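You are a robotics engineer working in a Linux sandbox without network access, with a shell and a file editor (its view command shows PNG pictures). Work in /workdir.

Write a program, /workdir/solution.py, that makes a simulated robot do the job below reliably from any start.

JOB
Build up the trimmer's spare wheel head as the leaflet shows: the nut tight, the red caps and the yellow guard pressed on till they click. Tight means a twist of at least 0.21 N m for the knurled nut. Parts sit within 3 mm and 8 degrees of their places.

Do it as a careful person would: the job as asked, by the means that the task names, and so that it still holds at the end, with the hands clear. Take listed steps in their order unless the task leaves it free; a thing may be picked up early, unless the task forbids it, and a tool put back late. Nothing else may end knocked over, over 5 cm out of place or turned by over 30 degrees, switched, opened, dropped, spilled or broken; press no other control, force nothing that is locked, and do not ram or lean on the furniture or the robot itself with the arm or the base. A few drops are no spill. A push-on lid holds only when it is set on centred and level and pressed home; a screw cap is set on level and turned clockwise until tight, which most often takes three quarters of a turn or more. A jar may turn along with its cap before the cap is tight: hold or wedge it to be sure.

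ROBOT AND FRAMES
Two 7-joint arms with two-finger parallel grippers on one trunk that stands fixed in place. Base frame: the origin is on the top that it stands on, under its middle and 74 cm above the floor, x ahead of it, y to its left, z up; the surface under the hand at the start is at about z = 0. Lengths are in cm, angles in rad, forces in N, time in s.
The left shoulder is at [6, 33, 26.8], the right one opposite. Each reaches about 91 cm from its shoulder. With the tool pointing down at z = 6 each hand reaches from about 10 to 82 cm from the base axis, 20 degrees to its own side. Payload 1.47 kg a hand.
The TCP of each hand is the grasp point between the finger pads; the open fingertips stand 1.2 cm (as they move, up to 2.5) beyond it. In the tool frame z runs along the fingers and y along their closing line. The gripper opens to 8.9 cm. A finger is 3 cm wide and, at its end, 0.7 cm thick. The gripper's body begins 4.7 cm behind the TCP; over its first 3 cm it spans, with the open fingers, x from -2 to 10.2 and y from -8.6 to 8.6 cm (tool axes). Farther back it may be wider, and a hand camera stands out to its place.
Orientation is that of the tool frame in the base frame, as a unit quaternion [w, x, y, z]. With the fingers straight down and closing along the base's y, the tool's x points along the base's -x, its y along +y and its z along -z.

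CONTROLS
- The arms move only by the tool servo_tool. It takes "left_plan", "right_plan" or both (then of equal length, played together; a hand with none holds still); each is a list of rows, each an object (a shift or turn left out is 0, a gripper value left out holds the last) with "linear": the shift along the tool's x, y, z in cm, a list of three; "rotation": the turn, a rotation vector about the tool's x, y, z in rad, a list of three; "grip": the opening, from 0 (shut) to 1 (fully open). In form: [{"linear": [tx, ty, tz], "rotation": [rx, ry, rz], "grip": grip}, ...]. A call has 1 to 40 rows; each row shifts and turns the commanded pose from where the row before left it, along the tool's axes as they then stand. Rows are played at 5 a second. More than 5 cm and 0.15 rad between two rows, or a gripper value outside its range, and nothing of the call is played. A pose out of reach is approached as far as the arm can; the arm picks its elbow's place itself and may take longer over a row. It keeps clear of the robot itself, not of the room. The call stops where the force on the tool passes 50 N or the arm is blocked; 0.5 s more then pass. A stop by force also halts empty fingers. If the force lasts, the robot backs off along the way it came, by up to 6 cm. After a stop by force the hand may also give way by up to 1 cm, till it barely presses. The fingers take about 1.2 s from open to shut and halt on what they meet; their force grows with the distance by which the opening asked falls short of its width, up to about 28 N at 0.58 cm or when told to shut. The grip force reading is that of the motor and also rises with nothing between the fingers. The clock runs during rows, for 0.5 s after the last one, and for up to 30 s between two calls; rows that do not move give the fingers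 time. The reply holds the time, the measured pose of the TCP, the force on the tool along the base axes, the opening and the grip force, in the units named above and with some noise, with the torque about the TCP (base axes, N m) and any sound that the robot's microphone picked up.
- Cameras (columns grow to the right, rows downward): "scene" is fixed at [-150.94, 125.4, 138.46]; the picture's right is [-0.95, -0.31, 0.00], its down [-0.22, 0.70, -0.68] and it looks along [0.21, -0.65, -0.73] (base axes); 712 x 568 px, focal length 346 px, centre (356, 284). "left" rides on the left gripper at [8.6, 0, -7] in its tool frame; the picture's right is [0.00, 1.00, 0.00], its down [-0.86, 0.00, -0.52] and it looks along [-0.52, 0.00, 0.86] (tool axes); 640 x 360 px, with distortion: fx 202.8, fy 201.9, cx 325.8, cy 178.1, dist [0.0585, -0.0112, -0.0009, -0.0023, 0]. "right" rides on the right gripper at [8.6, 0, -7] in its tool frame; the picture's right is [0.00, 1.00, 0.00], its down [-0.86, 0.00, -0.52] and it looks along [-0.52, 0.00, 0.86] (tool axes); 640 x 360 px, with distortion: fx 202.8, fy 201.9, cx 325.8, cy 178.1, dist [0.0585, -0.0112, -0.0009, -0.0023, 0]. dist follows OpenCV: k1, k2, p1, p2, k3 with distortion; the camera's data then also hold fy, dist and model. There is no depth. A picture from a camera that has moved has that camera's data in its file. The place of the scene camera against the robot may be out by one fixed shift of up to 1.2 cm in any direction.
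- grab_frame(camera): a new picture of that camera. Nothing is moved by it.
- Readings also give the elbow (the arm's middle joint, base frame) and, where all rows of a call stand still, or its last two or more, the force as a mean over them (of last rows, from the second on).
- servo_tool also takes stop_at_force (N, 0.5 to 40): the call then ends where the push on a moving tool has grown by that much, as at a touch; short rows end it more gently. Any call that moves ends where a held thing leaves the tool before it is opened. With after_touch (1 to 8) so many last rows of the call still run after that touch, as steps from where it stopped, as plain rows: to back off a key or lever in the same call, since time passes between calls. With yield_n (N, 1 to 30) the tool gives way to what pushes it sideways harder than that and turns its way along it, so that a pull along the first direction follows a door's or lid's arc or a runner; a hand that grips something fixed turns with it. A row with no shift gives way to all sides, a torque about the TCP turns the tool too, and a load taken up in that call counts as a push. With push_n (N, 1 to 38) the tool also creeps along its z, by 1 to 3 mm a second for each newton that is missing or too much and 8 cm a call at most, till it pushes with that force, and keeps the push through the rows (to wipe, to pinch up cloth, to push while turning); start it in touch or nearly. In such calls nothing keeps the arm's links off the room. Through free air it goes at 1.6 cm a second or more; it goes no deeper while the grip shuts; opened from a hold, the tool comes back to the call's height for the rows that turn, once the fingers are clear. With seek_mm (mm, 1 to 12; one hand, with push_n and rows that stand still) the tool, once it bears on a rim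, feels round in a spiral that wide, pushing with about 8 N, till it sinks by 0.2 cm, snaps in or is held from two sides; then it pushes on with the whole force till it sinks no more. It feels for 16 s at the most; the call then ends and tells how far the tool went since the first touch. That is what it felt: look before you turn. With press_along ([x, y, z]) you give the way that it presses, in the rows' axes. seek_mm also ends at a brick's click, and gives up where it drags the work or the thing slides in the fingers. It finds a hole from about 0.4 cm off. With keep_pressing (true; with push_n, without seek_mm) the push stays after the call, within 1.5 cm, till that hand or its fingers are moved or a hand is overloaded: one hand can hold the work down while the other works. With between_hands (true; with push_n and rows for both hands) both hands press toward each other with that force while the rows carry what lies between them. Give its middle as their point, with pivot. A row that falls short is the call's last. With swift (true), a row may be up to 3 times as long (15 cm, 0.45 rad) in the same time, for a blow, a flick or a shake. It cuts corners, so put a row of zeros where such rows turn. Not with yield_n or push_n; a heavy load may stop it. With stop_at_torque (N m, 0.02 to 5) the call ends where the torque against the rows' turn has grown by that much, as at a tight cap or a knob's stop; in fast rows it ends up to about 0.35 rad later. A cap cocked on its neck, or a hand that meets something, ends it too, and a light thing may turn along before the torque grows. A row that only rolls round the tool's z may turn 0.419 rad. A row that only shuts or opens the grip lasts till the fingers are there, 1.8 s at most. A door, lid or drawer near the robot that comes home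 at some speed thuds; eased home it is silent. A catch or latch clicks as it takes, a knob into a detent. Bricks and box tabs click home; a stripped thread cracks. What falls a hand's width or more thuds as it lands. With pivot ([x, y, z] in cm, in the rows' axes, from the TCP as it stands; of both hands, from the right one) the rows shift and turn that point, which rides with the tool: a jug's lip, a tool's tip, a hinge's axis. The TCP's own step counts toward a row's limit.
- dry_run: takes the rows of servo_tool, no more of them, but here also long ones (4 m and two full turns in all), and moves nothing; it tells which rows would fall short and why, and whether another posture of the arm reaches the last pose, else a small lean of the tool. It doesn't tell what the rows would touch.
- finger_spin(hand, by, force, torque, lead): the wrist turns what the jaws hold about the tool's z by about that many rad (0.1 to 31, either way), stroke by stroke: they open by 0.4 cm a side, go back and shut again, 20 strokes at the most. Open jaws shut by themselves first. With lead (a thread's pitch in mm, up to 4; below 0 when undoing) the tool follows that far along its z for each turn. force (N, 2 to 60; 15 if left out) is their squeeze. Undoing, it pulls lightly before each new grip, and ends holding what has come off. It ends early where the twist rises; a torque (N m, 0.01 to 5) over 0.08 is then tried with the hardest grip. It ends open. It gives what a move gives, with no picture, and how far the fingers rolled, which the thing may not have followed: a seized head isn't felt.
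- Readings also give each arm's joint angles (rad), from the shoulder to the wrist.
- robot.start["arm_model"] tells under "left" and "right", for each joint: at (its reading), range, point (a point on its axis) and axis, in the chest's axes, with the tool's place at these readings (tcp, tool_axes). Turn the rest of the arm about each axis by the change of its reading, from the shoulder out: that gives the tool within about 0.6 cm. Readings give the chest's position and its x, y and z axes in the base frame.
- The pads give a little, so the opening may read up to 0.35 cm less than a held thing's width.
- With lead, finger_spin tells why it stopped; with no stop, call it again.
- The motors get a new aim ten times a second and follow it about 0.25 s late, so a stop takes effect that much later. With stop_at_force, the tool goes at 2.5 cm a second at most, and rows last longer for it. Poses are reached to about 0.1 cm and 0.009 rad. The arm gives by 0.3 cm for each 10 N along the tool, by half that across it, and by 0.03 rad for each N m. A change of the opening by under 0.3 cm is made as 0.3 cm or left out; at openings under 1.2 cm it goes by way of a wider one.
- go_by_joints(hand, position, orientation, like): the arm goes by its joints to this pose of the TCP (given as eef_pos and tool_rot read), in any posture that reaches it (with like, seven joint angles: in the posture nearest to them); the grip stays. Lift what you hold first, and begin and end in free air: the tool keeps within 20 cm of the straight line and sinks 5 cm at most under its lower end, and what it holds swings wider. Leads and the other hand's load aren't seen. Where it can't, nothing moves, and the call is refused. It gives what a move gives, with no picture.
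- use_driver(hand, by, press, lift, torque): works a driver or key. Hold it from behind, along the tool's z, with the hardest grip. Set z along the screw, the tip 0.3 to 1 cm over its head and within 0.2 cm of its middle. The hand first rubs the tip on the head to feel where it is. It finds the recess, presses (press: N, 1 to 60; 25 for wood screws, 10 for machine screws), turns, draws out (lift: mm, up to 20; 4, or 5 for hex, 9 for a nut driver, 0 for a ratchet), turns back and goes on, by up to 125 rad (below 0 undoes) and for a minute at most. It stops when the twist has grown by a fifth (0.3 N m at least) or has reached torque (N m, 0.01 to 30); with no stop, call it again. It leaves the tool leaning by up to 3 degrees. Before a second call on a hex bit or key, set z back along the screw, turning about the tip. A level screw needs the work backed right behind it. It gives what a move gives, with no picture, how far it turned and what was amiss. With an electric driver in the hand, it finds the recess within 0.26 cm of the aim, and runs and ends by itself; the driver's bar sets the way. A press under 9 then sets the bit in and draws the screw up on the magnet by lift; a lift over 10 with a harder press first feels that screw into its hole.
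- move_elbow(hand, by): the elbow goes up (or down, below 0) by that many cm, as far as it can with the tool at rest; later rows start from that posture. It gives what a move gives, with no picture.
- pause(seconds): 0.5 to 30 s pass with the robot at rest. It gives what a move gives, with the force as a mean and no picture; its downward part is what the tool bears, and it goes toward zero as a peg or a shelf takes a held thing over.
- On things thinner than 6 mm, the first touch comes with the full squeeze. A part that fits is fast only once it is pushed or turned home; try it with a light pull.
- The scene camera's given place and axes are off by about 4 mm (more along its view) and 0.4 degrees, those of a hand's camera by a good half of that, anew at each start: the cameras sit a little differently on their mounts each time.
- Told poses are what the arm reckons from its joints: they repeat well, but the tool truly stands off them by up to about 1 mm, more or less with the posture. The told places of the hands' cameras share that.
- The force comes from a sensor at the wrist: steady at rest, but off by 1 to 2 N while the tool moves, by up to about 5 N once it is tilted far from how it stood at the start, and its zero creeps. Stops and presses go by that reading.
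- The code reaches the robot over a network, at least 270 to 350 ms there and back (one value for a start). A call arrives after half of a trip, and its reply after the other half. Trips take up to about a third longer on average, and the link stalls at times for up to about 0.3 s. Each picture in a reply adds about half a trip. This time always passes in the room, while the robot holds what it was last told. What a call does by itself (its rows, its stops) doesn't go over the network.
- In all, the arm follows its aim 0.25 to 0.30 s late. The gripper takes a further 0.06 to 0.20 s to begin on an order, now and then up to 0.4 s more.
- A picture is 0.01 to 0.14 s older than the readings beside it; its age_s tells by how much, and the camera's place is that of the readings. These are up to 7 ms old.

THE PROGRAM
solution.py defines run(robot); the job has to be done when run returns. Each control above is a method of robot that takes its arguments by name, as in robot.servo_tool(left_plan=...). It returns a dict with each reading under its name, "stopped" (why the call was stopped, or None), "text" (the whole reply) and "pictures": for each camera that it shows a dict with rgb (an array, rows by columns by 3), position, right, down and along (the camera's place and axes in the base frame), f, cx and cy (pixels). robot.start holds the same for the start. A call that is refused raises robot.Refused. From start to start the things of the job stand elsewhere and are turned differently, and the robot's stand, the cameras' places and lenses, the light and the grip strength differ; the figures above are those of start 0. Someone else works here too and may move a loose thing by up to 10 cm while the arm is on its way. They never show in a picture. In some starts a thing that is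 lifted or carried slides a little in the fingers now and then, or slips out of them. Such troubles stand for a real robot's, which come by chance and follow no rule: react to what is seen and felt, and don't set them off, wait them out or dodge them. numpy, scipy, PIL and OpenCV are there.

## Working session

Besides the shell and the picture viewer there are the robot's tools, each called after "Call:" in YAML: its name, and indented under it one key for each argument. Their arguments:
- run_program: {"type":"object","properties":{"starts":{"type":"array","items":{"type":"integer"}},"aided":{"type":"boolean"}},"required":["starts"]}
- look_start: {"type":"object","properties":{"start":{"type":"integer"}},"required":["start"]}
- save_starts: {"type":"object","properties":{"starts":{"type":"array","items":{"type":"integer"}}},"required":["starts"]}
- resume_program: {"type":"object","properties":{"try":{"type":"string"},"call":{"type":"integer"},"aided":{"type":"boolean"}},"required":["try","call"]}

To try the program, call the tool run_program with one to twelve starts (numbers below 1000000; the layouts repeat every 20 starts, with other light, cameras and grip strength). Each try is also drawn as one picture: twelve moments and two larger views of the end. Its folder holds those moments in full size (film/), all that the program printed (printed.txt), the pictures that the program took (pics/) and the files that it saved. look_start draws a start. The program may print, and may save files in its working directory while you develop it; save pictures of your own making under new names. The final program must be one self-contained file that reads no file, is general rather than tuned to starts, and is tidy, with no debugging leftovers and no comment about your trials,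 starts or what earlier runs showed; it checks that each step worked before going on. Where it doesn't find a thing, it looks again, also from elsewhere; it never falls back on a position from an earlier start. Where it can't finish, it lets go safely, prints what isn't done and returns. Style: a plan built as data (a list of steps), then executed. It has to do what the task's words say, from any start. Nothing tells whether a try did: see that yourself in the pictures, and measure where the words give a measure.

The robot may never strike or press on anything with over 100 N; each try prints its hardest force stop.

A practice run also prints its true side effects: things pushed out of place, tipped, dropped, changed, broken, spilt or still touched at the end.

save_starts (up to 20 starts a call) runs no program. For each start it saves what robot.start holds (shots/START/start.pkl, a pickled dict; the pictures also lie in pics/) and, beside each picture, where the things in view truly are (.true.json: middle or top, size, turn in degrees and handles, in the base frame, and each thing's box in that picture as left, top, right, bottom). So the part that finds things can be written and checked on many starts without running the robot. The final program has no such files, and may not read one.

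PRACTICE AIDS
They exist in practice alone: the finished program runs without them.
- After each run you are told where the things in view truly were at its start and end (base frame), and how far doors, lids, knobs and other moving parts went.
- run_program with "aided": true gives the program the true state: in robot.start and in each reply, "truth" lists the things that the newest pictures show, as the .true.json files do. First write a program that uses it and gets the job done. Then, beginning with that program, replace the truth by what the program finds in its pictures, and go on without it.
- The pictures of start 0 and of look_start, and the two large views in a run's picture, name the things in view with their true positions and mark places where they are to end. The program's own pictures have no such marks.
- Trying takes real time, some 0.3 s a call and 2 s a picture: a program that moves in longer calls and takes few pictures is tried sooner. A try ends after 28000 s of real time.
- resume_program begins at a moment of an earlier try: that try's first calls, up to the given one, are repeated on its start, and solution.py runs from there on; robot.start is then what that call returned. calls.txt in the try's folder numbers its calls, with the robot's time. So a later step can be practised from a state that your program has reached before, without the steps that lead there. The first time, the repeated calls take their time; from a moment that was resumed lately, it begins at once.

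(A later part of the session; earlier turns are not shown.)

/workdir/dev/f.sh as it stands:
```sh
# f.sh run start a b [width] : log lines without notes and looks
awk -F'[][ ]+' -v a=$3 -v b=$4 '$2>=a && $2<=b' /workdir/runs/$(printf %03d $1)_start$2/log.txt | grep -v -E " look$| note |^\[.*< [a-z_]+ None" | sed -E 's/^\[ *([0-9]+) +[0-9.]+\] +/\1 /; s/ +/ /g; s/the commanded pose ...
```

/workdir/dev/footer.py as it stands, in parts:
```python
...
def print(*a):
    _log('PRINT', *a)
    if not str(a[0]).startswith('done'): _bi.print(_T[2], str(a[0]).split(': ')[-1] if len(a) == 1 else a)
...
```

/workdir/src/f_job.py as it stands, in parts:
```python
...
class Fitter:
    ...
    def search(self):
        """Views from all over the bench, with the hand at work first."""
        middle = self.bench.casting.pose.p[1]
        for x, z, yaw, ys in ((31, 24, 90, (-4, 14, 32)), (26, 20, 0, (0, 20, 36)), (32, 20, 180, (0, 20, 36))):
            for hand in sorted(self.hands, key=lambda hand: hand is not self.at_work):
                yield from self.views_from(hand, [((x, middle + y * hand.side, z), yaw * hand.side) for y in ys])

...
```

Call:
run_program:
  starts: [140,142,143,144,145,146,148,149,150,151,152,153]

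```text
start 140: the program ran to its end; ended at 733 s after 337 calls; force stops 0; side effects: none; picture: runs/028_start140/film.png
truly, at the start (base frame, cm): flanged bush middle [16.1, 21.7, 1.0], turned -46.0 degrees; flanged bush middle [36.6, -26.3, 1.9], turned -84.0 degrees; dust shield middle [35.9, 30.3, 2.6], turned 82.0 degrees; spare feed wheel middle [36.1, -20.2, 1.5], turned -166.0 degrees; spare pinch wheel middle [36.2, -15.0, 1.5], turned -94.0 degrees; edge guide middle [28.5, 29.9, 1.7], turned 104.0 degrees; spindle cap middle [27.5, -15.3, 1.7], turned -151.0 degrees; spindle cap middle [28.5, 38.7, 1.7], turned 148.0 degrees; knurled nut middle [29.9, -20.0, 1.7], turned -94.0 degrees; finger guard middle [35.2, 42.3, 3.1], turned -92.0 degrees; wheel board middle [30.3, -20.6, 0.5], turned -94.0 degrees; head casting middle [33.0, 7.0, 3.7], turned -90.0 degrees; wheel head leaflet middle [59.8, 8.2, 13.3], turned -91.0 degrees; guard board middle [30.2, 36.3, 0.8], turned -92.0 degrees
truly, at the end (base frame, cm): dust shield middle [33.7, 6.8, 6.0], turned -90.0 degrees; spare feed wheel middle [33.0, 8.5, 5.9], turned 121.0 degrees; spare pinch wheel middle [32.9, 5.1, 5.9], turned -36.0 degrees; edge guide middle [28.3, 6.4, 5.4], turned -90.0 degrees; spindle cap middle [33.0, 8.5, 7.4], turned -60.0 degrees; spindle cap middle [33.0, 5.0, 7.4], turned 111.0 degrees; knurled nut middle [27.2, 6.4, 7.0], turned -100.0 degrees; finger guard middle [36.2, 7.0, 6.8], turned -90.0 degrees; head casting middle [33.0, 7.0, 3.7], turned -90.0 degrees; wheel head leaflet middle [59.8, 8.2, 13.3], turned -91.0 degrees; wheel board middle [30.3, -20.6, 0.5], turned -94.0 degrees; guard board middle [30.2, 36.3, 0.8], turned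 -92.0 degrees
end at call 337 time 732.5 cpu 40

start 142: the program ran to its end; ended at 784 s after 360 calls; force stops 0; side effects: none; picture: runs/028_start142/film.png
truly, at the start (base frame, cm): flanged bush middle [40.2, 29.6, 1.0], turned -80.0 degrees; flanged bush middle [26.3, -11.0, 1.9], turned -173.0 degrees; dust shield middle [28.4, 38.5, 2.3], turned -178.0 degrees; spare feed wheel middle [20.7, -23.2, 1.5], turned 122.0 degrees; spare pinch wheel middle [31.8, -10.1, 1.5], turned -85.0 degrees; edge guide middle [20.8, 37.3, 1.7], turned 31.0 degrees; spindle cap middle [27.7, -23.0, 1.7], turned 99.0 degrees; knurled nut middle [30.4, -14.9, 1.7], turned -158.0 degrees; finger guard middle [31.7, 46.7, 3.1], turned -90.0 degrees; wheel head leaflet middle [53.0, 7.2, 13.3], turned -89.0 degrees; head casting middle [28.0, 12.0, 3.7], turned -90.0 degrees; wheel board middle [26.9, -16.6, 0.5], turned -85.0 degrees; guard board middle [27.0, 40.5, 0.8], turned -90.0 degrees
truly, at the end (base frame, cm): dust shield middle [28.7, 11.8, 6.0], turned -90.0 degrees; spare feed wheel middle [28.1, 13.5, 5.9], turned 18.0 degrees; spare pinch wheel middle [28.0, 10.1, 5.9], turned -87.0 degrees; edge guide middle [23.4, 11.4, 5.4], turned -89.0 degrees; spindle cap middle [28.0, 13.5, 7.4], turned 115.0 degrees; spindle cap middle [28.0, 10.0, 7.4], turned 157.0 degrees; knurled nut middle [22.2, 11.4, 7.0], turned 61.0 degrees; finger guard middle [31.2, 12.0, 6.8], turned -91.0 degrees; head casting middle [28.0, 12.0, 3.7], turned -90.0 degrees; wheel head leaflet middle [53.0, 7.2, 13.3], turned -89.0 degrees; guard board middle [27.0, 40.5, 0.8], turned -90.0 degrees; wheel board middle [26.9, -16.6, 0.5], turned -85.0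 degrees
53 the flanged bush was not between the fingers
125 the dust shield was not between the fingers
end at call 360 time 783.8 cpu 59

start 143: the program ran to its end; ended at 775 s after 371 calls; force stops 1, the hardest at 52 N; side effects: none; picture: runs/028_start143/film.png
truly, at the start (base frame, cm): flanged bush middle [20.3, -33.4, 1.9], turned 145.0 degrees; dust shield middle [33.0, 26.9, 2.6], turned -88.0 degrees; spare feed wheel middle [20.3, -23.7, 1.5], turned -4.0 degrees; spare pinch wheel middle [32.9, -21.8, 1.5], turned 8.0 degrees; edge guide middle [21.3, 29.5, 1.7], turned -88.0 degrees; spindle cap middle [24.3, -30.3, 1.7], turned -10.0 degrees; spindle cap middle [23.8, 34.7, 1.7], turned -112.0 degrees; knurled nut middle [25.3, -22.5, 1.7], turned 168.0 degrees; finger guard middle [29.2, 37.1, 3.1], turned -177.0 degrees; wheel head leaflet middle [53.5, -1.3, 13.3], turned -90.0 degrees; head casting middle [28.0, 2.0, 3.7], turned -90.0 degrees; wheel board middle [27.0, -26.5, 0.5], turned -90.0 degrees; guard board middle [27.1, 31.2, 0.8], turned -88.0 degrees
truly, at the end (base frame, cm): dust shield middle [28.8, 1.8, 6.0], turned -90.0 degrees; spare feed wheel middle [28.0, 3.5, 5.9], turned -85.0 degrees; spare pinch wheel middle [28.0, 0.0, 5.9], turned -9.0 degrees; edge guide middle [23.4, 1.4, 5.4], turned -90.0 degrees; spindle cap middle [28.0, 3.5, 7.4], turned 36.0 degrees; spindle cap middle [28.0, 0.0, 7.4], turned 130.0 degrees; knurled nut middle [22.2, 1.4, 7.0], turned 167.0 degrees; finger guard middle [31.2, 2.0, 6.8], turned -90.0 degrees; head casting middle [28.0, 2.0, 3.7], turned -90.0 degrees; wheel board middle [27.0, -26.5, 0.5], turned -90.0 degrees; wheel head leaflet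 middle [53.5, -1.3, 13.3], turned -90.0 degrees; guard board middle [27.1, 31.2, 0.8], turned -88.0 degrees
178 the pinch wheel slipped out of the fingers
end at call 371 time 774.4 cpu 39

start 144: the program ran to its end; ended at 1045 s after 474 calls; force stops 0; side effects: none; picture: runs/028_start144/film.png
truly, at the start (base frame, cm): flanged bush middle [44.3, 17.9, 1.0], turned 20.0 degrees; flanged bush middle [34.6, -17.2, 1.9], turned -135.0 degrees; dust shield middle [39.2, 28.8, 2.6], turned 29.0 degrees; spare feed wheel middle [31.4, -27.2, 1.5], turned 57.0 degrees; spare pinch wheel middle [30.0, -14.5, 1.5], turned -92.0 degrees; edge guide middle [25.3, 30.5, 1.7], turned -178.0 degrees; spindle cap middle [37.5, -26.6, 1.7], turned 162.0 degrees; spindle cap middle [31.3, 32.4, 1.7], turned 48.0 degrees; knurled nut middle [25.4, -20.7, 1.7], turned 156.0 degrees; finger guard middle [33.3, 40.7, 3.1], turned 116.0 degrees; wheel head leaflet middle [59.2, 11.0, 13.3], turned -90.0 degrees; head casting middle [33.0, 7.0, 3.7], turned -90.0 degrees; wheel board middle [30.8, -20.3, 0.5], turned -93.0 degrees; guard board middle [32.0, 35.5, 0.8], turned -90.0 degrees
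truly, at the end (base frame, cm): dust shield middle [33.7, 6.8, 6.0], turned -90.0 degrees; spare feed wheel middle [33.0, 8.5, 5.9], turned -47.0 degrees; spare pinch wheel middle [33.0, 5.1, 5.9], turned -33.0 degrees; edge guide middle [28.3, 6.5, 5.4], turned -90.0 degrees; spindle cap middle [33.0, 5.0, 7.4], turned 177.0 degrees; spindle cap middle [33.0, 8.5, 7.4], turned 18.0 degrees; knurled nut middle [27.2, 6.4, 7.0], turned 132.0 degrees; finger guard middle [36.2, 7.0, 6.8], turned -90.0 degrees; head casting middle [33.0, 7.0, 3.7], turned -90.0 degrees; wheel head leaflet middle [59.2, 11.0, 13.3], turned -90.0 degrees; wheel board middle [30.8, -20.3, 0.5], turned -93.0 degrees; guard board middle [32.0, 35.5, 0.8], turned -90.0 degrees
86 the flanged bush slipped out of the fingers
214 no knurled nut was where it had been seen
242 no knurled nut was where it had been seen
end at call 474 time 1044.7 cpu 85

start 145: the program ran to its end; ended at 836 s after 395 calls; force stops 1, the hardest at 52 N; side effects: none; picture: runs/028_start145/film.png
truly, at the start (base frame, cm): flanged bush middle [32.0, -40.6, 1.9], turned -150.0 degrees; dust shield middle [38.1, 16.6, 2.6], turned 174.0 degrees; spare feed wheel middle [26.5, -41.1, 1.5], turned -96.0 degrees; spare pinch wheel middle [37.0, -37.4, 1.5], turned -105.0 degrees; spindle cap middle [26.3, -36.8, 1.7], turned -179.0 degrees; knurled nut middle [26.1, -32.2, 1.7], turned 47.0 degrees; finger guard middle [35.5, 28.3, 3.1], turned 149.0 degrees; wheel head leaflet middle [58.3, -1.4, 13.3], turned -89.0 degrees; head casting middle [33.0, -8.0, 3.7], turned -90.0 degrees; wheel board middle [31.6, -35.6, 0.5], turned -96.0 degrees; guard board middle [32.0, 20.5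, 0.8], turned -90.0 degrees
truly, at the end (base frame, cm): dust shield middle [33.7, -8.2, 6.0], turned -90.0 degrees; spare feed wheel middle [33.0, -6.6, 5.9], turned -165.0 degrees; spare pinch wheel middle [33.0, -10.0, 5.9], turned -39.0 degrees; edge guide middle [28.3, -8.6, 5.4], turned -90.0 degrees; spindle cap middle [33.0, -10.0, 7.4], turned -151.0 degrees; spindle cap middle [33.0, -6.6, 7.4], turned 85.0 degrees; knurled nut middle [27.2, -8.6, 7.0], turned 127.0 degrees; finger guard middle [36.2, -8.0, 6.8], turned -90.0 degrees; head casting middle [33.0, -8.0, 3.7], turned -90.0 degrees; wheel head leaflet middle [58.3, -1.4, 13.3], turned -89.0 degrees; guard board middle [32.0, 20.5, 0.8], turned -90.0 degrees; wheel board middle [31.6, -35.6, 0.5], turned -96.0 degrees
353 the finger guard did not click
end at call 395 time 835.7 cpu 47

start 146: the program ran to its end; ended at 887 s after 427 calls; force stops 0; side effects: none; picture: runs/028_start146/film.png
truly, at the start (base frame, cm): flanged bush middle [18.0, 34.4, 0.8], turned -63.0 degrees; flanged bush middle [34.7, -18.0, 1.9], turned 31.0 degrees; dust shield middle [37.6, 31.2, 2.6], turned -95.0 degrees; spare feed wheel middle [28.1, -14.8, 1.5], turned -165.0 degrees; spare pinch wheel middle [30.6, -25.8, 1.5], turned 102.0 degrees; edge guide middle [26.1, 34.5, 1.7], turned 129.0 degrees; spindle cap middle [26.5, -19.7, 1.7], turned 148.0 degrees; spindle cap middle [27.3, 40.3, 1.7], turned 110.0 degrees; knurled nut middle [25.6, -27.0, 1.7], turned -111.0 degrees; finger guard middle [34.5, 41.0, 3.1], turned 24.0 degrees; wheel board middle [29.0, -21.0, 0.5], turned -88.0 degrees; head casting middle [33.0, 7.0, 3.7], turned -90.0 degrees; wheel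 head leaflet middle [57.9, 8.2, 13.3], turned -87.0 degrees; guard board middle [32.2, 36.1, 0.8], turned -95.0 degrees
truly, at the end (base frame, cm): dust shield middle [33.7, 6.8, 6.0], turned -91.0 degrees; spare feed wheel middle [32.9, 8.5, 5.9], turned 88.0 degrees; spare pinch wheel middle [32.9, 5.1, 5.9], turned -67.0 degrees; edge guide middle [28.3, 6.4, 5.4], turned -90.0 degrees; spindle cap middle [33.0, 8.5, 7.4], turned -122.0 degrees; spindle cap middle [33.0, 5.0, 7.4], turned 74.0 degrees; knurled nut middle [27.2, 6.4, 7.0], turned -114.0 degrees; finger guard middle [36.2, 7.0, 6.8], turned -90.0 degrees; head casting middle [33.0, 7.0, 3.7], turned -90.0 degrees; wheel head leaflet middle [57.9, 8.2, 13.3], turned -87.0 degrees; wheel board middle [29.0, -21.0, 0.5], turned -88.0 degrees; guard board middle [32.2, 36.1, 0.8], turned -95.0 degrees
352 the knurled nut slipped out of the fingers
end at call 427 time 886.5 cpu 58

start 148: the program ran to its end; ended at 720 s after 326 calls; force stops 0; side effects: none; picture: runs/028_start148/film.png
truly, at the start (base frame, cm): flanged bush middle [30.2, 24.4, 1.9], turned 12.0 degrees; flanged bush middle [36.4, -26.7, 1.9], turned -11.0 degrees; dust shield middle [37.3, 29.3, 2.6], turned -103.0 degrees; spare feed wheel middle [38.8, -20.9, 1.5], turned 20.0 degrees; spare pinch wheel middle [31.0, -27.3, 1.5], turned 180.0 degrees; edge guide middle [25.4, 33.1, 1.7], turned -15.0 degrees; spindle cap middle [33.3, -15.8, 1.7], turned -64.0 degrees; spindle cap middle [27.7, 42.3, 1.7], turned -103.0 degrees; knurled nut middle [28.3, -16.6, 1.7], turned -90.0 degrees; finger guard middle [33.0, 39.0, 3.1], turned -109.0 degrees; wheel board middle [33.5, -20.8,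 0.5], turned -84.0 degrees; head casting middle [33.0, 7.0, 3.7], turned -90.0 degrees; wheel head leaflet middle [59.6, 2.1, 13.3], turned -90.0 degrees; guard board middle [32.7, 35.0, 0.8], turned -103.0 degrees
truly, at the end (base frame, cm): dust shield middle [33.7, 6.8, 6.0], turned -91.0 degrees; spare feed wheel middle [33.0, 8.5, 5.9], turned -97.0 degrees; spare pinch wheel middle [33.0, 5.0, 5.9], turned 16.0 degrees; edge guide middle [28.3, 6.4, 5.4], turned -90.0 degrees; spindle cap middle [33.0, 8.5, 7.4], turned 26.0 degrees; spindle cap middle [33.0, 5.0, 7.4], turned -148.0 degrees; knurled nut middle [27.2, 6.4, 7.0], turned -103.0 degrees; finger guard middle [36.2, 7.0, 6.8], turned -90.0 degrees; head casting middle [33.0, 7.0, 3.7], turned -90.0 degrees; wheel head leaflet middle [59.6, 2.1, 13.3], turned -90.0 degrees; wheel board middle [33.5, -20.8, 0.5], turned -84.0 degrees; guard board middle [32.7, 35.0, 0.8], turned -103.0 degrees
end at call 326 time 720.3 cpu 43

start 149: the program ran to its end; ended at 751 s after 349 calls; force stops 0; side effects: none; picture: runs/028_start149/film.png
truly, at the start (base frame, cm): flanged bush middle [38.6, -31.3, 1.9], turned -169.0 degrees; dust shield middle [29.5, 31.6, 1.9], turned -135.0 degrees; spare feed wheel middle [32.1, -38.3, 1.5], turned 45.0 degrees; spare pinch wheel middle [26.9, -25.6, 1.5], turned 118.0 degrees; edge guide middle [26.3, 19.1, 1.7], turned -115.0 degrees; spindle cap middle [34.1, -26.5, 1.7], turned 34.0 degrees; spindle cap middle [32.7, 24.1, 1.7], turned -62.0 degrees; knurled nut middle [38.4, -35.9, 1.7], turned -87.0 degrees; finger guard middle [37.8, 30.0, 3.1], turned -94.0 degrees; wheel board middle [33.0, -31.5, 0.5], turned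 -93.0 degrees; head casting middle [33.0, -3.0, 3.7], turned -90.0 degrees; wheel head leaflet middle [57.7, -7.4, 13.3], turned -87.0 degrees; guard board middle [32.7, 24.1, 0.8], turned -94.0 degrees
truly, at the end (base frame, cm): dust shield middle [33.8, -3.3, 6.0], turned -90.0 degrees; spare feed wheel middle [33.0, -1.5, 5.9], turned -24.0 degrees; spare pinch wheel middle [33.0, -5.0, 5.9], turned 177.0 degrees; edge guide middle [28.4, -3.6, 5.4], turned -90.0 degrees; spindle cap middle [33.0, -1.5, 7.4], turned 50.0 degrees; spindle cap middle [33.0, -5.0, 7.4], turned -85.0 degrees; knurled nut middle [27.2, -3.6, 7.0], turned -68.0 degrees; finger guard middle [36.2, -3.0, 6.8], turned -90.0 degrees; head casting middle [33.0, -3.0, 3.7], turned -90.0 degrees; wheel board middle [33.0, -31.5, 0.5], turned -93.0 degrees; wheel head leaflet middle [57.7, -7.4, 13.3], turned -87.0 degrees; guard board middle [32.7, 24.1, 0.8], turned -94.0 degrees
111 the dust shield was not between the fingers
end at call 349 time 750.7 cpu 48

start 150: the program ran to its end; ended at 833 s after 399 calls; force stops 0; side effects: none; picture: runs/028_start150/film.png
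truly, at the start (base frame, cm): flanged bush middle [29.9, -33.2, 1.9], turned -101.0 degrees; dust shield middle [32.9, 28.0, 2.6], turned -86.0 degrees; spare feed wheel middle [20.5, -24.9, 1.5], turned -153.0 degrees; edge guide middle [22.3, 28.0, 1.7], turned -123.0 degrees; finger guard middle [31.7, 36.7, 3.1], turned -90.0 degrees; wheel head leaflet middle [53.0, 1.4, 13.3], turned -86.0 degrees; head casting middle [28.0, 2.0, 3.7], turned -90.0 degrees; wheel board middle [25.3, -25.7, 0.5], turned -101.0 degrees; guard board middle [27.0, 30.5, 0.8], turned -90.0 degrees
truly, at the end (base frame, cm): dust shield middle [28.7, 1.8, 6.0], turned -90.0 degrees; spare feed wheel middle [28.0, 3.5, 5.9], turned 86.0 degrees; spare pinch wheel middle [28.0, 0.1, 5.9], turned 180.0 degrees; edge guide middle [23.3, 1.4, 5.4], turned -90.0 degrees; spindle cap middle [28.0, 3.4, 7.4], turned -3.0 degrees; spindle cap middle [28.0, 0.0, 7.4], turned 121.0 degrees; knurled nut middle [22.2, 1.4, 7.0], turned -97.0 degrees; finger guard middle [31.2, 2.0, 6.8], turned -90.0 degrees; head casting middle [28.0, 2.0, 3.7], turned -90.0 degrees; wheel head leaflet middle [53.0, 1.4, 13.3], turned -86.0 degrees; wheel board middle [25.3, -25.6, 0.5], turned -101.0 degrees; guard board middle [27.0, 30.5, 0.8], turned -90.0 degrees
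108 the dust shield slipped out of the fingers
314 the knurled nut slipped out of the fingers
end at call 399 time 832.7 cpu 56

start 151: the program ran to its end; ended at 845 s after 400 calls; force stops 0; side effects: none; picture: runs/028_start151/film.png
truly, at the start (base frame, cm): flanged bush middle [34.2, 14.1, 1.0], turned 26.0 degrees; flanged bush middle [28.4, -28.3, 1.9], turned 90.0 degrees; dust shield middle [31.5, 26.8, 2.6], turned -93.0 degrees; spare pinch wheel middle [33.3, -25.8, 1.5], turned -178.0 degrees; edge guide middle [24.4, 33.4, 1.7], turned 18.0 degrees; finger guard middle [30.6, 37.3, 3.1], turned 85.0 degrees; wheel head leaflet middle [53.0, 4.2, 13.3], turned -84.0 degrees; head casting middle [28.0, 2.0, 3.7], turned -90.0 degrees; wheel board middle [27.0, -26.5, 0.5], turned -90.0 degrees; guard board middle [26.0, 31.7, 0.8], turned -93.0 degrees
truly, at the end (base frame, cm): dust shield middle [28.7, 1.8, 6.0], turned -89.0 degrees; spare feed wheel middle [28.0, 3.6, 5.9], turned 178.0 degrees; spare pinch wheel middle [28.0, 0.1, 5.9], turned -124.0 degrees; edge guide middle [23.4, 1.4, 5.4], turned -91.0 degrees; spindle cap middle [28.0, 3.5, 7.4], turned 48.0 degrees; spindle cap middle [28.0, 0.0, 7.4], turned -174.0 degrees; knurled nut middle [22.2, 1.5, 7.0], turned 178.0 degrees; finger guard middle [31.2, 2.0, 6.8], turned -90.0 degrees; head casting middle [28.0, 2.0, 3.7], turned -90.0 degrees; wheel head leaflet middle [53.0, 4.2, 13.3], turned -84.0 degrees; wheel board middle [27.0, -26.5, 0.5], turned -90.0 degrees; guard board middle [26.0, 31.7, 0.8], turned -93.0 degrees
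140 the feed wheel slipped out of the fingers
363 the finger guard slipped out of the fingers
end at call 400 time 844.6 cpu 54

start 152: the program ran to its end; ended at 958 s after 456 calls; force stops 0; side effects: none; picture: runs/028_start152/film.png
truly, at the start (base frame, cm): flanged bush middle [36.5, -25.0, 1.9], turned -13.0 degrees; dust shield middle [37.7, 23.6, 2.6], turned -95.0 degrees; spare feed wheel middle [29.6, -32.5, 1.5], turned 157.0 degrees; spare pinch wheel middle [31.4, -22.7, 1.5], turned 75.0 degrees; spindle cap middle [31.3, -26.9, 1.7], turned 50.0 degrees; spindle cap middle [32.2, 24.5, 1.7], turned -44.0 degrees; knurled nut middle [26.0, -22.4, 1.7], turned 103.0 degrees; finger guard middle [32.8, 33.6, 3.1], turned 54.0 degrees; wheel head leaflet middle [58.0, 1.8, 13.3], turned -93.0 degrees; wheel board middle [31.1, -25.7, 0.5], turned -101.0 degrees; head casting middle [33.0, 2.0, 3.7], turned -90.0 degrees; guard board middle [32.3, 28.6, 0.8], turned -95.0 degrees
truly, at the end (base frame, cm): dust shield middle [33.7, 1.8, 6.0], turned -90.0 degrees; spare feed wheel middle [32.9, 3.5, 5.9], turned 83.0 degrees; spare pinch wheel middle [33.0, 0.0, 5.9], turned 165.0 degrees; edge guide middle [28.4, 1.4, 5.4], turned 90.0 degrees; spindle cap middle [33.0, 0.0, 7.4], turned 65.0 degrees; spindle cap middle [33.0, 3.5, 7.4], turned -30.0 degrees; knurled nut middle [27.2, 1.4, 7.0], turned 139.0 degrees; finger guard middle [36.2, 2.0, 6.8], turned -90.0 degrees; head casting middle [33.0, 2.0, 3.7], turned -90.0 degrees; wheel head leaflet middle [58.0, 1.8, 13.3], turned -93.0 degrees; wheel board middle [31.1, -25.7, 0.5], turned -101.0 degrees; guard board middle [32.3, 28.6, 0.8], turned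 -95.0 degrees
267 the edge guide slipped out of the fingers
282 the edge guide slipped out of the fingers
299 the edge guide slipped out of the fingers
323 the edge guide slipped out of the fingers
346 the edge guide slipped out of the fingers
392 the knurled nut slipped out of the fingers
end at call 456 time 957.8 cpu 58

start 153: the program ran to its end; ended at 752 s after 342 calls; force stops 0; side effects: none; picture: runs/028_start153/film.png
truly, at the start (base frame, cm): flanged bush middle [33.4, 9.8, 1.0], turned 147.0 degrees; flanged bush middle [30.3, -37.1, 1.9], turned -64.0 degrees; dust shield middle [32.8, 21.0, 2.6], turned -90.0 degrees; spare feed wheel middle [21.9, -37.1, 1.5], turned 49.0 degrees; spare pinch wheel middle [31.0, -25.6, 1.5], turned -72.0 degrees; edge guide middle [23.3, 20.6, 1.7], turned -60.0 degrees; knurled nut middle [32.4, -30.9, 1.7], turned -86.0 degrees; finger guard middle [28.7, 31.1, 3.1], turned 123.0 degrees; wheel head leaflet middle [52.7, -8.4, 13.3], turned -90.0 degrees; head casting middle [28.0, -3.0, 3.7], turned -90.0 degrees; wheel board middle [27.6, -33.0, 0.5], turned -72.0 degrees; guard board middle [27.0, 25.5, 0.8], turned -90.0 degrees
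truly, at the end (base frame, cm): dust shield middle [28.8, -3.3, 6.0], turned -90.0 degrees; spare feed wheel middle [28.0, -1.5, 5.9], turned 153.0 degrees; spare pinch wheel middle [28.0, -5.0, 5.9], turned -149.0 degrees; edge guide middle [23.4, -3.5, 5.4], turned -90.0 degrees; spindle cap middle [28.0, -1.6, 7.4], turned -117.0 degrees; spindle cap middle [28.0, -5.0, 7.4], turned -152.0 degrees; knurled nut middle [22.2, -3.6, 7.0], turned -98.0 degrees; finger guard middle [31.2, -3.0, 6.8], turned -90.0 degrees; head casting middle [28.0, -3.0, 3.7], turned -90.0 degrees; wheel board middle [27.6, -33.0, 0.5], turned -72.0 degrees; wheel head leaflet middle [52.7, -8.4, 13.3], turned -90.0 degrees; guard board middle [27.0, 25.5, 0.8], turned -90.0 degrees
end at call 342 time 751.5 cpu 47
```

```bash
cd /workdir && grep -h "passed its limit" runs/028_start14[35]/log.txt | cut -c1-330; bash dev/f.sh 28 145 336 375 230 | cut -c1-230; echo; bash dev/f.sh 28 152 255 375 170 | grep -v "servo\|refit close\|> close_on\|> set_on\|empty_hand"
```

```text
[364  761.3]    l servo 20 {'stop_at_force': 40} T([32.7   1.88 11.34] y179.9 l[ 0.  -0.2]) F [0.0, 1.3, 3.6] gap 0.0 j [ 1.1 -0.  -0.2  0.9] ['heard: snap', 'stops so far: 1, the hardest at 52 N', 'stopped in row 5 (left hand): the force on the tool passed its limit at 52 N (the readings are from after the stop); the commanded 
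[352  753.6]    l servo 20 {'stop_at_force': 40} T([37.65 -8.27 11.52] y-0.5 l[-0.1 -0.1]) F [-0.7, 1.4, 3.0] gap 0.0 j [ 2.9 -1.2 -1.5 -1.5] ['stops so far: 1, the hardest at 52 N', 'stopped in row 6 (left hand): the force on the tool passed its limit at 52 N (the readings are from after the stop); the commanded pose is now the
336 l servo 3 T([34.81 27.07 7.17] y-120.3 l[0.4 1.2]) F [-0.4, 0.5, -1.2] gap 5.61 j [ 1.4 -0.9 -1.3 2.1] 
336 > set_on [left yellow guard pressed on t]
338 l servo 33 T([37.55 -7.91 14.52] y0.0 l[-0.2 0.3]) F [-0.8, 0.2, -1.0] gap 5.61 j [ 2.9 -1.2 -1.5 -1.5] 
339 l servo 2 T([37.66 -8. 12.89] y0.1 l[0. 0.6]) F [-0.4, 0.6, -0.4] gap 5.61 j [ 2.9 -1.2 -1.5 -1.5] 
339 > check_hold [left]
340 refit check_hold <finger guard [36.308 -8.037 8.088] y-0.0 t0.1 s1.00> d [ 0.009 -0.034 0.062] [ 0. -0.1 0.2] sup0.73 fill [0.99]
340 refit check_hold <head casting [33.056 -8.11 0.008] y0.2 t0.0 s1.00> d [-0.072 -0.142 0.003] [-0. -0. 0.1] sup0.71 fill [0.32]
341 l servo 1 T([37.51 -8.06 12.62] y0.2 l[0.5 0.5]) F [-0.4, 0.3, -0.6] gap 5.61 j [ 2.9 -1.2 -1.5 -1.5] 
342 l servo 1 T([37.59 -8.09 12.62] y0.2 l[-0.2 0.2]) F [-0.4, 0.3, -1.1] gap 5.61 j [ 2.9 -1.3 -1.5 -1.5] 
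343 l servo 34 {'stop_at_force': 4} T([37.58 -8.03 9.52] y0.2 l[-0.2 0.2]) F [-0.1, 1.0, -0.4] gap 5.61 j [ 2.9 -1.3 -1.6 -1.5] ["stopped in row 33 (left hand): the force on the tool changed by as much as was asked; "]
344 l servo 1 T([37.58 -8.03 9.51] y0.1 l[-0.2 0.2]) F [-0.2, 0.4, -0.7] gap 6.4 j [ 2.9 -1.3 -1.6 -1.5] 
344 > press_home [left yellow guard pressed on t]
345 l servo 4 T([37.61 -8.04 12.94] y0.2 l[-0.2 0.2]) F [-0.5, 0.3, -0.7] gap 6.4 j [ 2.9 -1.2 -1.5 -1.5] 
346 l servo 1 T([37.61 -8.04 12.91] y0.2 l[-0.2 0.2]) F [-0.3, 0.1, -0.8] gap 0.0 j [ 2.9 -1.2 -1.5 -1.5] 
347 l servo 1 T([37.65 -8.05 12.28] y0.2 l[ 0.2 -0. ]) F [-0.5, 0.4, -0.4] gap 0.0 j [ 2.9 -1.2 -1.5 -1.5] 
348 l servo 15 {'stop_at_force': 4} T([37.62 -8.14 11.51] y-0.3 l[0.2 0. ]) F [-0.4, 0.3, 0.4] gap 0.0 j [ 2.9 -1.3 -1.5 -1.5] ["stopped in row 10 (left hand): the force on the tool changed by as much as was asked; "]
349 l servo 5 {'push_n': 20} T([37.63 -8.27 11.46] y-0.3 l[-0.1 -0.1]) F [-1.8, 5.6, 20.2] gap 0.0 j [ 2.9 -1.3 -1.5 -1.5] [('M', [0.06, 0.03, -0.03])]
350 l servo 5 {'push_n': 30} T([37.64 -8.27 11.45] y-0.3 l[-0.1 -0.1]) F [-3.2, 10.2, 29.3] gap 0.0 j [ 2.9 -1.3 -1.5 -1.5] [('M', [0.15, 0.08, -0.04])]
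351 l servo 5 {'push_n': 38} T([37.64 -8.26 11.44] y-0.3 l[-0.1 -0.2]) F [-4.3, 14.3, 38.2] gap 0.0 j [ 2.9 -1.3 -1.5 -1.5] [('M', [0.27, 0.14, -0.06])]
352 l servo 20 {'stop_at_force': 40} T([37.65 -8.27 11.52] y-0.5 l[-0.1 -0.1]) F [-0.7, 1.4, 3.0] gap 0.0 j [ 2.9 -1.2 -1.5 -1.5] ['stops so far: 1, the hardest at 52 N', 'stopped in row 6 (left hand): the force on the tool passed
353 l servo 3 T([37.6 -8.2 14.42] y-0.5 l[-0.1 -0.1]) F [-0.4, 0.2, -0.8] gap 0.0 j [ 2.9 -1.2 -1.5 -1.5] ['stops so far: 1, the hardest at 52 N']
353 PRINT yellow guard pressed on the rear pins: the finger guard did not click
353 > empty_hand []
354 l servo 1 T([37.61 -8.21 14.41] y-0.5 l[-0.1 -0.2]) F [-0.5, 0.2, -0.7] gap 0.0 j [ 2.9 -1.2 -1.5 -1.5] ['stops so far: 1, the hardest at 52 N']
354 > inspect [right <finger guard [36.253 -8.087 4.71 ] y0.2 t0.3 s1.00>]
356 l servo 13 T([28.97 48.04 24.02] y90.1 l[ 0.1 -0.1]) F [-0.6, 0.5, -0.4] gap 0.0 j [ 1.1 -1.7 -0.8 -1. ] ['stops so far: 1, the hardest at 52 N']
358 r servo 10 T([36.37 -8.13 14.72] y-36.2 l[-0.2 -0.2]) F [-0.6, 0.9, -0.3] gap 8.84 j [ 1.3 -0.2 -0.6 -1.7] ['stops so far: 1, the hardest at 52 N']
361 r servo 10 T([36.26 -8.12 14.83] y-108.2 l[-0.2 -0.1]) F [-0.2, 1.1, -0.3] gap 8.84 j [ 1.1 -0.2 -0.4 -0.5] ['stops so far: 1, the hardest at 52 N']
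362 < inspect [<finger guard [36.333 -8.036 4.699] y-0.3 t0.5 s0.72> [v359 v362]] cpu6.9 
364 r servo 10 T([37.71 -7.99 14.47] y179.9 l[0.2 0.5]) F [-0.5, 1.1, -0.2] gap 7.29 j [ 1.1 -0.1 -0.4 0.7] ['stops so far: 1, the hardest at 52 N']
364 > close_on [right <finger guard [36.333 -8.036 4.699] y-0.3 t0.5 s0.72> G(T([37.71 -8.02 9.39] y179.7 l[0.3 0.3]) gap7.2 sd0True c0.9) [v359 v362]]
365 r servo 1 T([37.67 -7.94 12.36] y-179.9 l[0.2 0.3]) F [-0.5, 1.3, 0.0] gap 7.23 j [ 1.1 -0.1 -0.4 0.7] ['stops so far: 1, the hardest at 52 N']
366 r servo 8 {'stop_at_force': 4} T([37.65 -8. 9.45] y179.7 l[0.2 0.3]) F [-0.3, 1.3, 0.0] gap 7.23 j [ 1.1 0. -0.4 0.7] ['stops so far: 1, the hardest at 52 N']
367 refit close_on <finger guard [36.323 -8.042 4.736] y-0.2 t0.5 s0.72> d [-0.01 -0.006 0.037] [-0. -0. 0.1] sup0.49 fill [0.94]
367 refit close_on <finger guard [36.309 -8.032 4.715] y-0.3 t0.4 s0.72> d [-0.024 0.004 0.017] [-0. 0.3 -0. ] sup0.58 fill [0.98, 0.98, 0.94]
368 r servo 1 T([37.64 -8. 9.45] y179.3 l[0.2 0.3]) F [-0.6, 1.4, 0.2] gap 5.61 j [ 1.1 0. -0.4 0.7] ['stops so far: 1, the hardest at 52 N']
369 r servo 3 T([37.67 -8.01 10.93] y179.3 l[0.1 0.3]) F [-0.6, 1.2, -0.6] gap 5.61 j [ 1. -0. -0.4 0.7] ['stops so far: 1, the hardest at 52 N']
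369 > set_on [right yellow guard pressed on t]
371 r servo 3 T([37.63 -8.04 16.56] y179.2 l[0.5 0.3]) F [-0.5, 1.2, -0.4] gap 5.61 j [ 1. -0.2 -0.4 0.7] ['stops so far: 1, the hardest at 52 N']
372 r servo 1 T([37.55 -8.02 14.56] y-179.8 l[0. 0.6]) F [-0.5, 1.0, -0.3] gap 5.61 j [ 1. -0.1 -0.4 0.7] ['stops so far: 1, the hardest at 52 N']
373 r servo 2 T([37.54 -8.15 12.78] y-179.8 l[-0.1 0.2]) F [-0.5, 1.3, -0.2] gap 5.61 j [ 1. -0.1 -0.4 0.7] ['stops so far: 1, the hardest at 52 N']
373 > check_hold [right]
374 refit check_hold <finger guard [36.057 -8.127 8.093] y0.3 t2.2 s1.00> d [-0.143 -0.02 -0.046] [ 0.1 -2.1 -0.1] sup0.74 fill [1.0]
374 refit check_hold <head casting [33.106 -8.008 0.09 ] y0.0 t0.0 s1.00> d [0.049 0.101 0.083] [-0. -0. -0.1] sup0.51 fill [0.41]
375 r servo 1 T([37.74 -8.02 12.6 ] y-179.7 l[0. 0.2]) F [-0.6, 1.1, -0.4] gap 5.61 j [ 1. -0.1 -0.4 0.7] ['stops so far: 1, the hardest at 52 N']

258 < inspect [<edge guide [26.442 27.554 0.889] y-4.8 t0.6 s0.84> [v255 v258]] cpu1.3 
267 PRINT edge guide on stud and dowel, point to the wheels: the edge guide slipped out of the fingers
268 > inspect [left <edge guide [26.937 20.527 0.9 ] y-2.5 t0.0 s1.00>]
275 < inspect [<edge guide [26.85 21.695 0.844] y-3.4 t0.4 s0.83> [v272 v275]] cpu1.5 
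282 PRINT edge guide on stud and dowel, point to the wheels: the edge guide slipped out of the fingers
283 > inspect [left <edge guide [26.848 21.713 0.9 ] y-3.2 t0.0 s1.00>]
290 < inspect [<edge guide [26.811 21.658 0.875] y-3.1 t0.4 s0.82> [v287 v290]] cpu1.8 
299 PRINT edge guide on stud and dowel, point to the wheels: the edge guide slipped out of the fingers
300 > inspect [left <edge guide [27.138 16.737 0. ] y-1.5 t0.0 s1.00>]
313 < inspect [<edge guide [26.89 11.869 0.055] y1.9 t0.6 s0.83> [v310 v313]] cpu2.6 
320 > set_down [left]
323 PRINT edge guide on stud and dowel, point to the wheels: the edge guide slipped out of the fingers
324 > inspect [left <edge guide [28.777 19.154 0.9 ] y24.6 t0.0 s1.00>]
337 < inspect [<edge guide [30.088 24.229 0.903] y25.0 t0.4 s0.84> [v334 v337]] cpu5.7 
346 PRINT edge guide on stud and dowel, point to the wheels: the edge guide slipped out of the fingers
347 > inspect [left <edge guide [29.739 19.806 0.9 ] y15.1 t0.0 s1.00>]
354 < inspect [<edge guide [29.971 22.048 0.872] y23.1 t0.6 s0.82> [v351 v354]] cpu2.3 
364 > check_hold [left]
365 refit check_hold <edge guide [28.318 1.475 8.075] y-0.2 t0.3 s1.00> d [-0.01 0.053 -0.007] [-0. -0.1 0.1] sup0.63 fill [0.84]
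365 refit check_hold <head casting [33.102 1.961 -0.015] y0.1 t0.0 s1.00> d [ 0.136 -0.107 -0.006] [-0. 0. 0.] sup0.63 fill [0.55]
371 > check_seat [left edge guide on stud and do]
374 refit check_seat <edge guide [28.445 1.37 4.534] y-0.0 t0.7 s1.00> d [ 0.004 -0.01 -0.048] [ 0.7 0.2 -0.1] sup0.72 fill [0.83]
374 PRINT done: edge guide on stud and dowel, point to the wheels
374 > do [knurled nut tight on the ]
374 > inspect [right <knurled nut [ 26.026 -22.28 0.9 ] y-9.8 t0.0 s0.79>]
```

```bash
cd /workdir && cat > dev/press.py <<'E'
import re,glob,sys
for run in sys.argv[1:]:
  for f in sorted(glob.glob(f'/workdir/runs/{int(run):03d}_start*/log.txt')):
    st=f.split('start')[1].split('/')[0]; out=[]
    for l in open(f):
        m=re.search(r'> press_home \[(\w)\w+ (\w+)',l)
        if m: out.append(f'| {m[1]}{m[2][0]}')
        m=re.search(r"\{'(push_n|stop_at_force)': (20|30|38|40)\}.* F \[([^\]]*)\]",l)
        if m and out:
            F=[float(x) for x in m[3].split(',')]; out.append(f"{m[2]}{'*' if 'snap' in l else ''}({(F[0]**2+F[1]**2)**.5:.0f})")
    print(st,' '.join(out))
E
python dev/press.py 24 26 28
```

```text
120 | rr 20(7) 30*(14) | lr 20*(8) | ly 20*(9)
121 | rr 20(8) 30*(12) | rr 20*(8) | ry 20(8) 30*(17)
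122 | rr 20*(10) | lr 20*(7) | ly 20*(6)
123 | lr 20*(8) | rr 20*(7) | ly 20*(8)
124 | rr 20*(7) | lr 20*(8) | ly 20*(9)
125 | rr 20*(8) | lr 20*(7) | ly 20*(8)
126 | lr 20(8) 30*(12) | rr 20(7) 30*(13) | ly 20(8) 30*(13)
127 
128 | lr 20*(8) | rr 20*(7) | ly 20*(6)
129 | rr 20*(8) | lr 20(8) 30*(13) | ly 20*(6)
130 | lr 20*(9) | rr | ly 20(7) 30*(15)
131 | rr 20*(9) | rr 20*(7) | ly 20(7) 30*(14)
132 | lr 20(8) 30*(13) | rr 20*(6) | ly 20(6) 30(11) 38*(19)
133 | lr 20*(7) | rr 20*(10) | ly 20(8) 30*(15)
134 | rr 20(8) 30*(13) | lr 20*(9) | ly 20*(8)
135 | rr 20(8) 30*(13) | lr 20(8) 30*(14) | ly 20*(8)
136 | lr 20*(10) | rr 20*(6) | ly 20*(10)
137 | lr 20*(8) | rr 20(7) 30*(12) | ly 20(6) 30*(14)
138 | lr 20*(6) | rr 20(9) 30*(13) | ly 20(8) 30*(15)
139 | lr 20*(7) | rr 20(7) 30*(11) | ly 20*(9)
141 | lr 20*(8) | rr 20*(7) | ly 20(7) 30(12) 38*(18)
147 | rr 20*(9) | lr 20(7) 30*(12) | ly 20*(9)
140 | rr 20*(8) | lr 20*(10) | ly 20*(10)
142 | rr 20(8) 30*(14) | lr 20*(9) | ly
143 | rr 20*(8) | lr 20*(8) | ly 20(7) 30(13) 38(16) 40*(1)
144 | lr 20(8) 30*(14) | rr 20*(8) | ly 20*(10)
145 | lr 20*(10) | rr 20(6) 30*(13) | ly 20(6) 30(11) 38(15) 40(2) | ry 20(8) 30(11) 38*(18)
146 | rr 20*(9) | lr 20*(9) | ly 20(8) 30*(15)
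148 | rr 20(8) 30*(13) | lr | ly 20(5) 30*(13)
149 | rr 20*(6) | lr 20*(10) | ly 20(7) 30*(15)
150 | rr 20*(8) | lr 20*(9) | ly 20(8) 30*(16)
151 | rr 20*(9) | rr | ly 20(7) 30*(14)
152 | lr 20*(9) | rr 20(6) 30*(10) | ly 20*(9)
153 | rr 20(9) 30*(14) | lr 20*(9) | ly 20(10) 30*(15)
```

```bash
cd /workdir && ls && wc -l src/*.py && cat build.sh && cat dev/footer.py
```

```text
build.sh
dev
log.txt
pics
runs
shots
solution.py
src
src_v1
src_v2
src_v3
src_v4
start0
  221 src/a_geometry.py
  118 src/b_things.py
  367 src/c_vision.py
  229 src/d_bench.py
  215 src/e_hand.py
  533 src/f_job.py
 1683 total
#!/bin/bash
cd /workdir; cat src/[a-z]_*.py > solution.py
if [ "$1" != final ]; then cat dev/footer.py >> solution.py; fi
python -c "import ast;ast.parse(open('/workdir/solution.py').read())" && wc -l solution.py


# ================================================================ DEV LOGGING
import json as _json, time as _time, traceback as _tb, builtins as _bi, pickle as _pk
np.set_printoptions(precision=3, suppress=True, linewidth=250)
_LOG = open('log.txt', 'w'); _T = [0., None, 0, [], {}]
def _log(*a): _bi.print(f'[{_T[2]:3d} {_T[0]:6.1f}]', *a, file=_LOG, flush=True)
def print(*a):
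    _log('PRINT', *a)
    if not str(a[0]).startswith('done'): _bi.print(_T[2], str(a[0]).split(': ')[-1] if len(a) == 1 else a)
def _s(x):
    if isinstance(x, Pose):
        if x.R[2, 2] < -.2 and getattr(x, 'tool', True):
            yaw, lean = attitude(x); return f'T({x.p.round(2)} y{yaw:.1f} l{np.degrees(lean[:2]).round(1)})'
        return f'P({x.p.round(3)} y{x.yaw:.1f} t{x.tilt:.1f})'
    if isinstance(x, Thing): return f'<{x.kind.name} {x.pose.p.round(3)} y{x.pose.yaw:.1f} t{x.pose.tilt:.1f} s{x.score:.2f}>'
    if isinstance(x, Grasp): return f'G({_s(x.pose)} gap{x.gap:.1f} sd{x.rest_pitch}{x.ready} c{x.cost:.1f})'
    if isinstance(x, (Hand, Kind)): return x.name
    if isinstance(x, Step): return x.what[:25]
    if isinstance(x, View): return f'v{x.n}'
    if isinstance(x, (list, tuple)): return '[' + ' '.join(_s(i) for i in x[:12]) + ']'
    if isinstance(x, (float, np.floating)): return f'{x:.3f}'
    if isinstance(x, Shape) or callable(x): return '_'
    return str(x)
class _Proxy:
    def __init__(s, r): s.r = r; s.start = r.start; s.Refused = r.Refused
    def __getattr__(s, name):
        def call(**k):
            _T[2] += 1
            r = getattr(s.r, name)(**k)
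            _T[0] = r.get('time', _T[0]); h = 'left' if 'left_plan' in k or 'left' in k.values() else 'right'
            if r.get('truth'):
                _T[3].append((_T[2], _T[0], h, r.get(h + '_eef_pos'), r.get(h + '_tool_rot'), r.get(h + '_finger_gap'), [(t['name'], t['centre'], t['yaw'], t['tilt']) for t in r['truth']]))
            extra = [l[:260] for l in r['text'].split('\n') if not l.startswith(('time', 'left_', 'right_', 'chest', 'left joint', 'right joint', 'head'))]
            if name == 'dry_run':
                if 'every row' not in r['text']: _log('   dry', extra)
            elif name != 'grab_frame':
                if name == 'finger_spin' or 'push_n' in k: extra.append(('M', r[h + '_moment']))
                w, x, y, z = r[h + '_tool_rot']; P = Pose(r[h + '_eef_pos'], Rotation.from_quat([x, y, z, w]).as_matrix())
                _log('  ', h[0], name[:5], len(k.get(h + '_plan', '')), {a: b for a, b in k.items() if 'plan' not in a} or '', _s(P), 'F', r[h + '_contact_force'], 'gap', r[h + '_finger_gap'], 'j', np.round(r[h + '_joint angles'], 1)[[0, 1, 2, 6]], extra or '')
            return r
        return call
def _wrap(owner, name, after=None):
    f = owner[name] if isinstance(owner, dict) else getattr(owner, name)
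    def g(*a, **k):
        b = a if isinstance(owner, dict) else a[1:]
        _log('>', name, _s(b)); t = _time.process_time(); r = f(*a, **k)
        _log('<', name, _s(r), f'cpu{_time.process_time() - t:.1f}', after(*a) if after else ''); return r
    if isinstance(owner, dict): owner[name] = g
    else: setattr(owner, name, g)
_look = Hand.look
def _l(self):
    v = _look(self); v.n = _T[2]; _T[4][v.n] = dict(h=self.name, gap=self.gap, err=self.camera.error, mount=(self.camera.mount.p, self.camera.mount.R), tint=self.camera.bench_tint,
        load=self.load and (self.load.kind.name, self.load.pose.p, self.load.pose.R), things=[(t.kind.name, t.pose.p, t.pose.R, i >= len(_F[0].bench.things) - len(_F[0].bench.mounted)) for i, t in enumerate(_F[0].bench.things)]); _log('   look'); return v
Hand.look = _l
_F = []
_init = Fitter.__init__
def _i(self, r): _init(self, r); _F.append(self)
Fitter.__init__ = _i
for _n in 'inspect make_room close_on set_down check_hold set_on press_home screw_tight check_seat empty_hand do'.split():
    if hasattr(Fitter, _n): _wrap(Fitter, _n)
for _p in PLAN: _p.finish = getattr(Fitter, _p.finish.__name__)
_wrap(Fitter, 'calibrate', lambda s, h: (h.camera.error, _s(s.bench.casting)))
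_note = Bench.note
def _n2(self, view):
    t = _time.process_time(); r = _note(self, view); _log('   note', f'cpu{_time.process_time() - t:.1f}', ' '.join(f'{t.kind.name.split()[-1 if "wheel" not in t.kind.name else 0]}{t.middle[:2].round(1)}t{t.pose.tilt:.0f}s{t.score:.2f}' for t in self.boards + self.loose)); return r
Bench.note = _n2
_refit = refit
def refit(views, thing, *a, **k):
    r = _refit(views, thing, *a, **k)
    import sys
    c = sys._getframe(1).f_code.co_name
    c = {'shows_seated': 'check_seat'}.get(c, c)
    if c in ('close_on', 'check_hold', 'check_seat'):
        ax = k.get('axes', np.eye(3))
        _log('     refit', c, _s(r[0]), 'd', ax.T @ (r[0].pose.p - thing.pose.p), np.degrees(ax.T @ turn_vector(r[0].pose.R @ thing.pose.R.T)).round(1), f'sup{r[1]:.2f}', 'fill', [round(float(v.fill(r[0])), 2) for v in views])
    return r
_run = run
def run(robot):
    try: _run(_Proxy(robot))
    except Exception: _log(_tb.format_exc()); _bi.print(_tb.format_exc()[-600:])
    _pk.dump((_T[3], _T[4]), open('dev.pkl', 'wb')); _bi.print('end at call', _T[2], 'time', _T[0], 'cpu', round(_time.process_time()))
```

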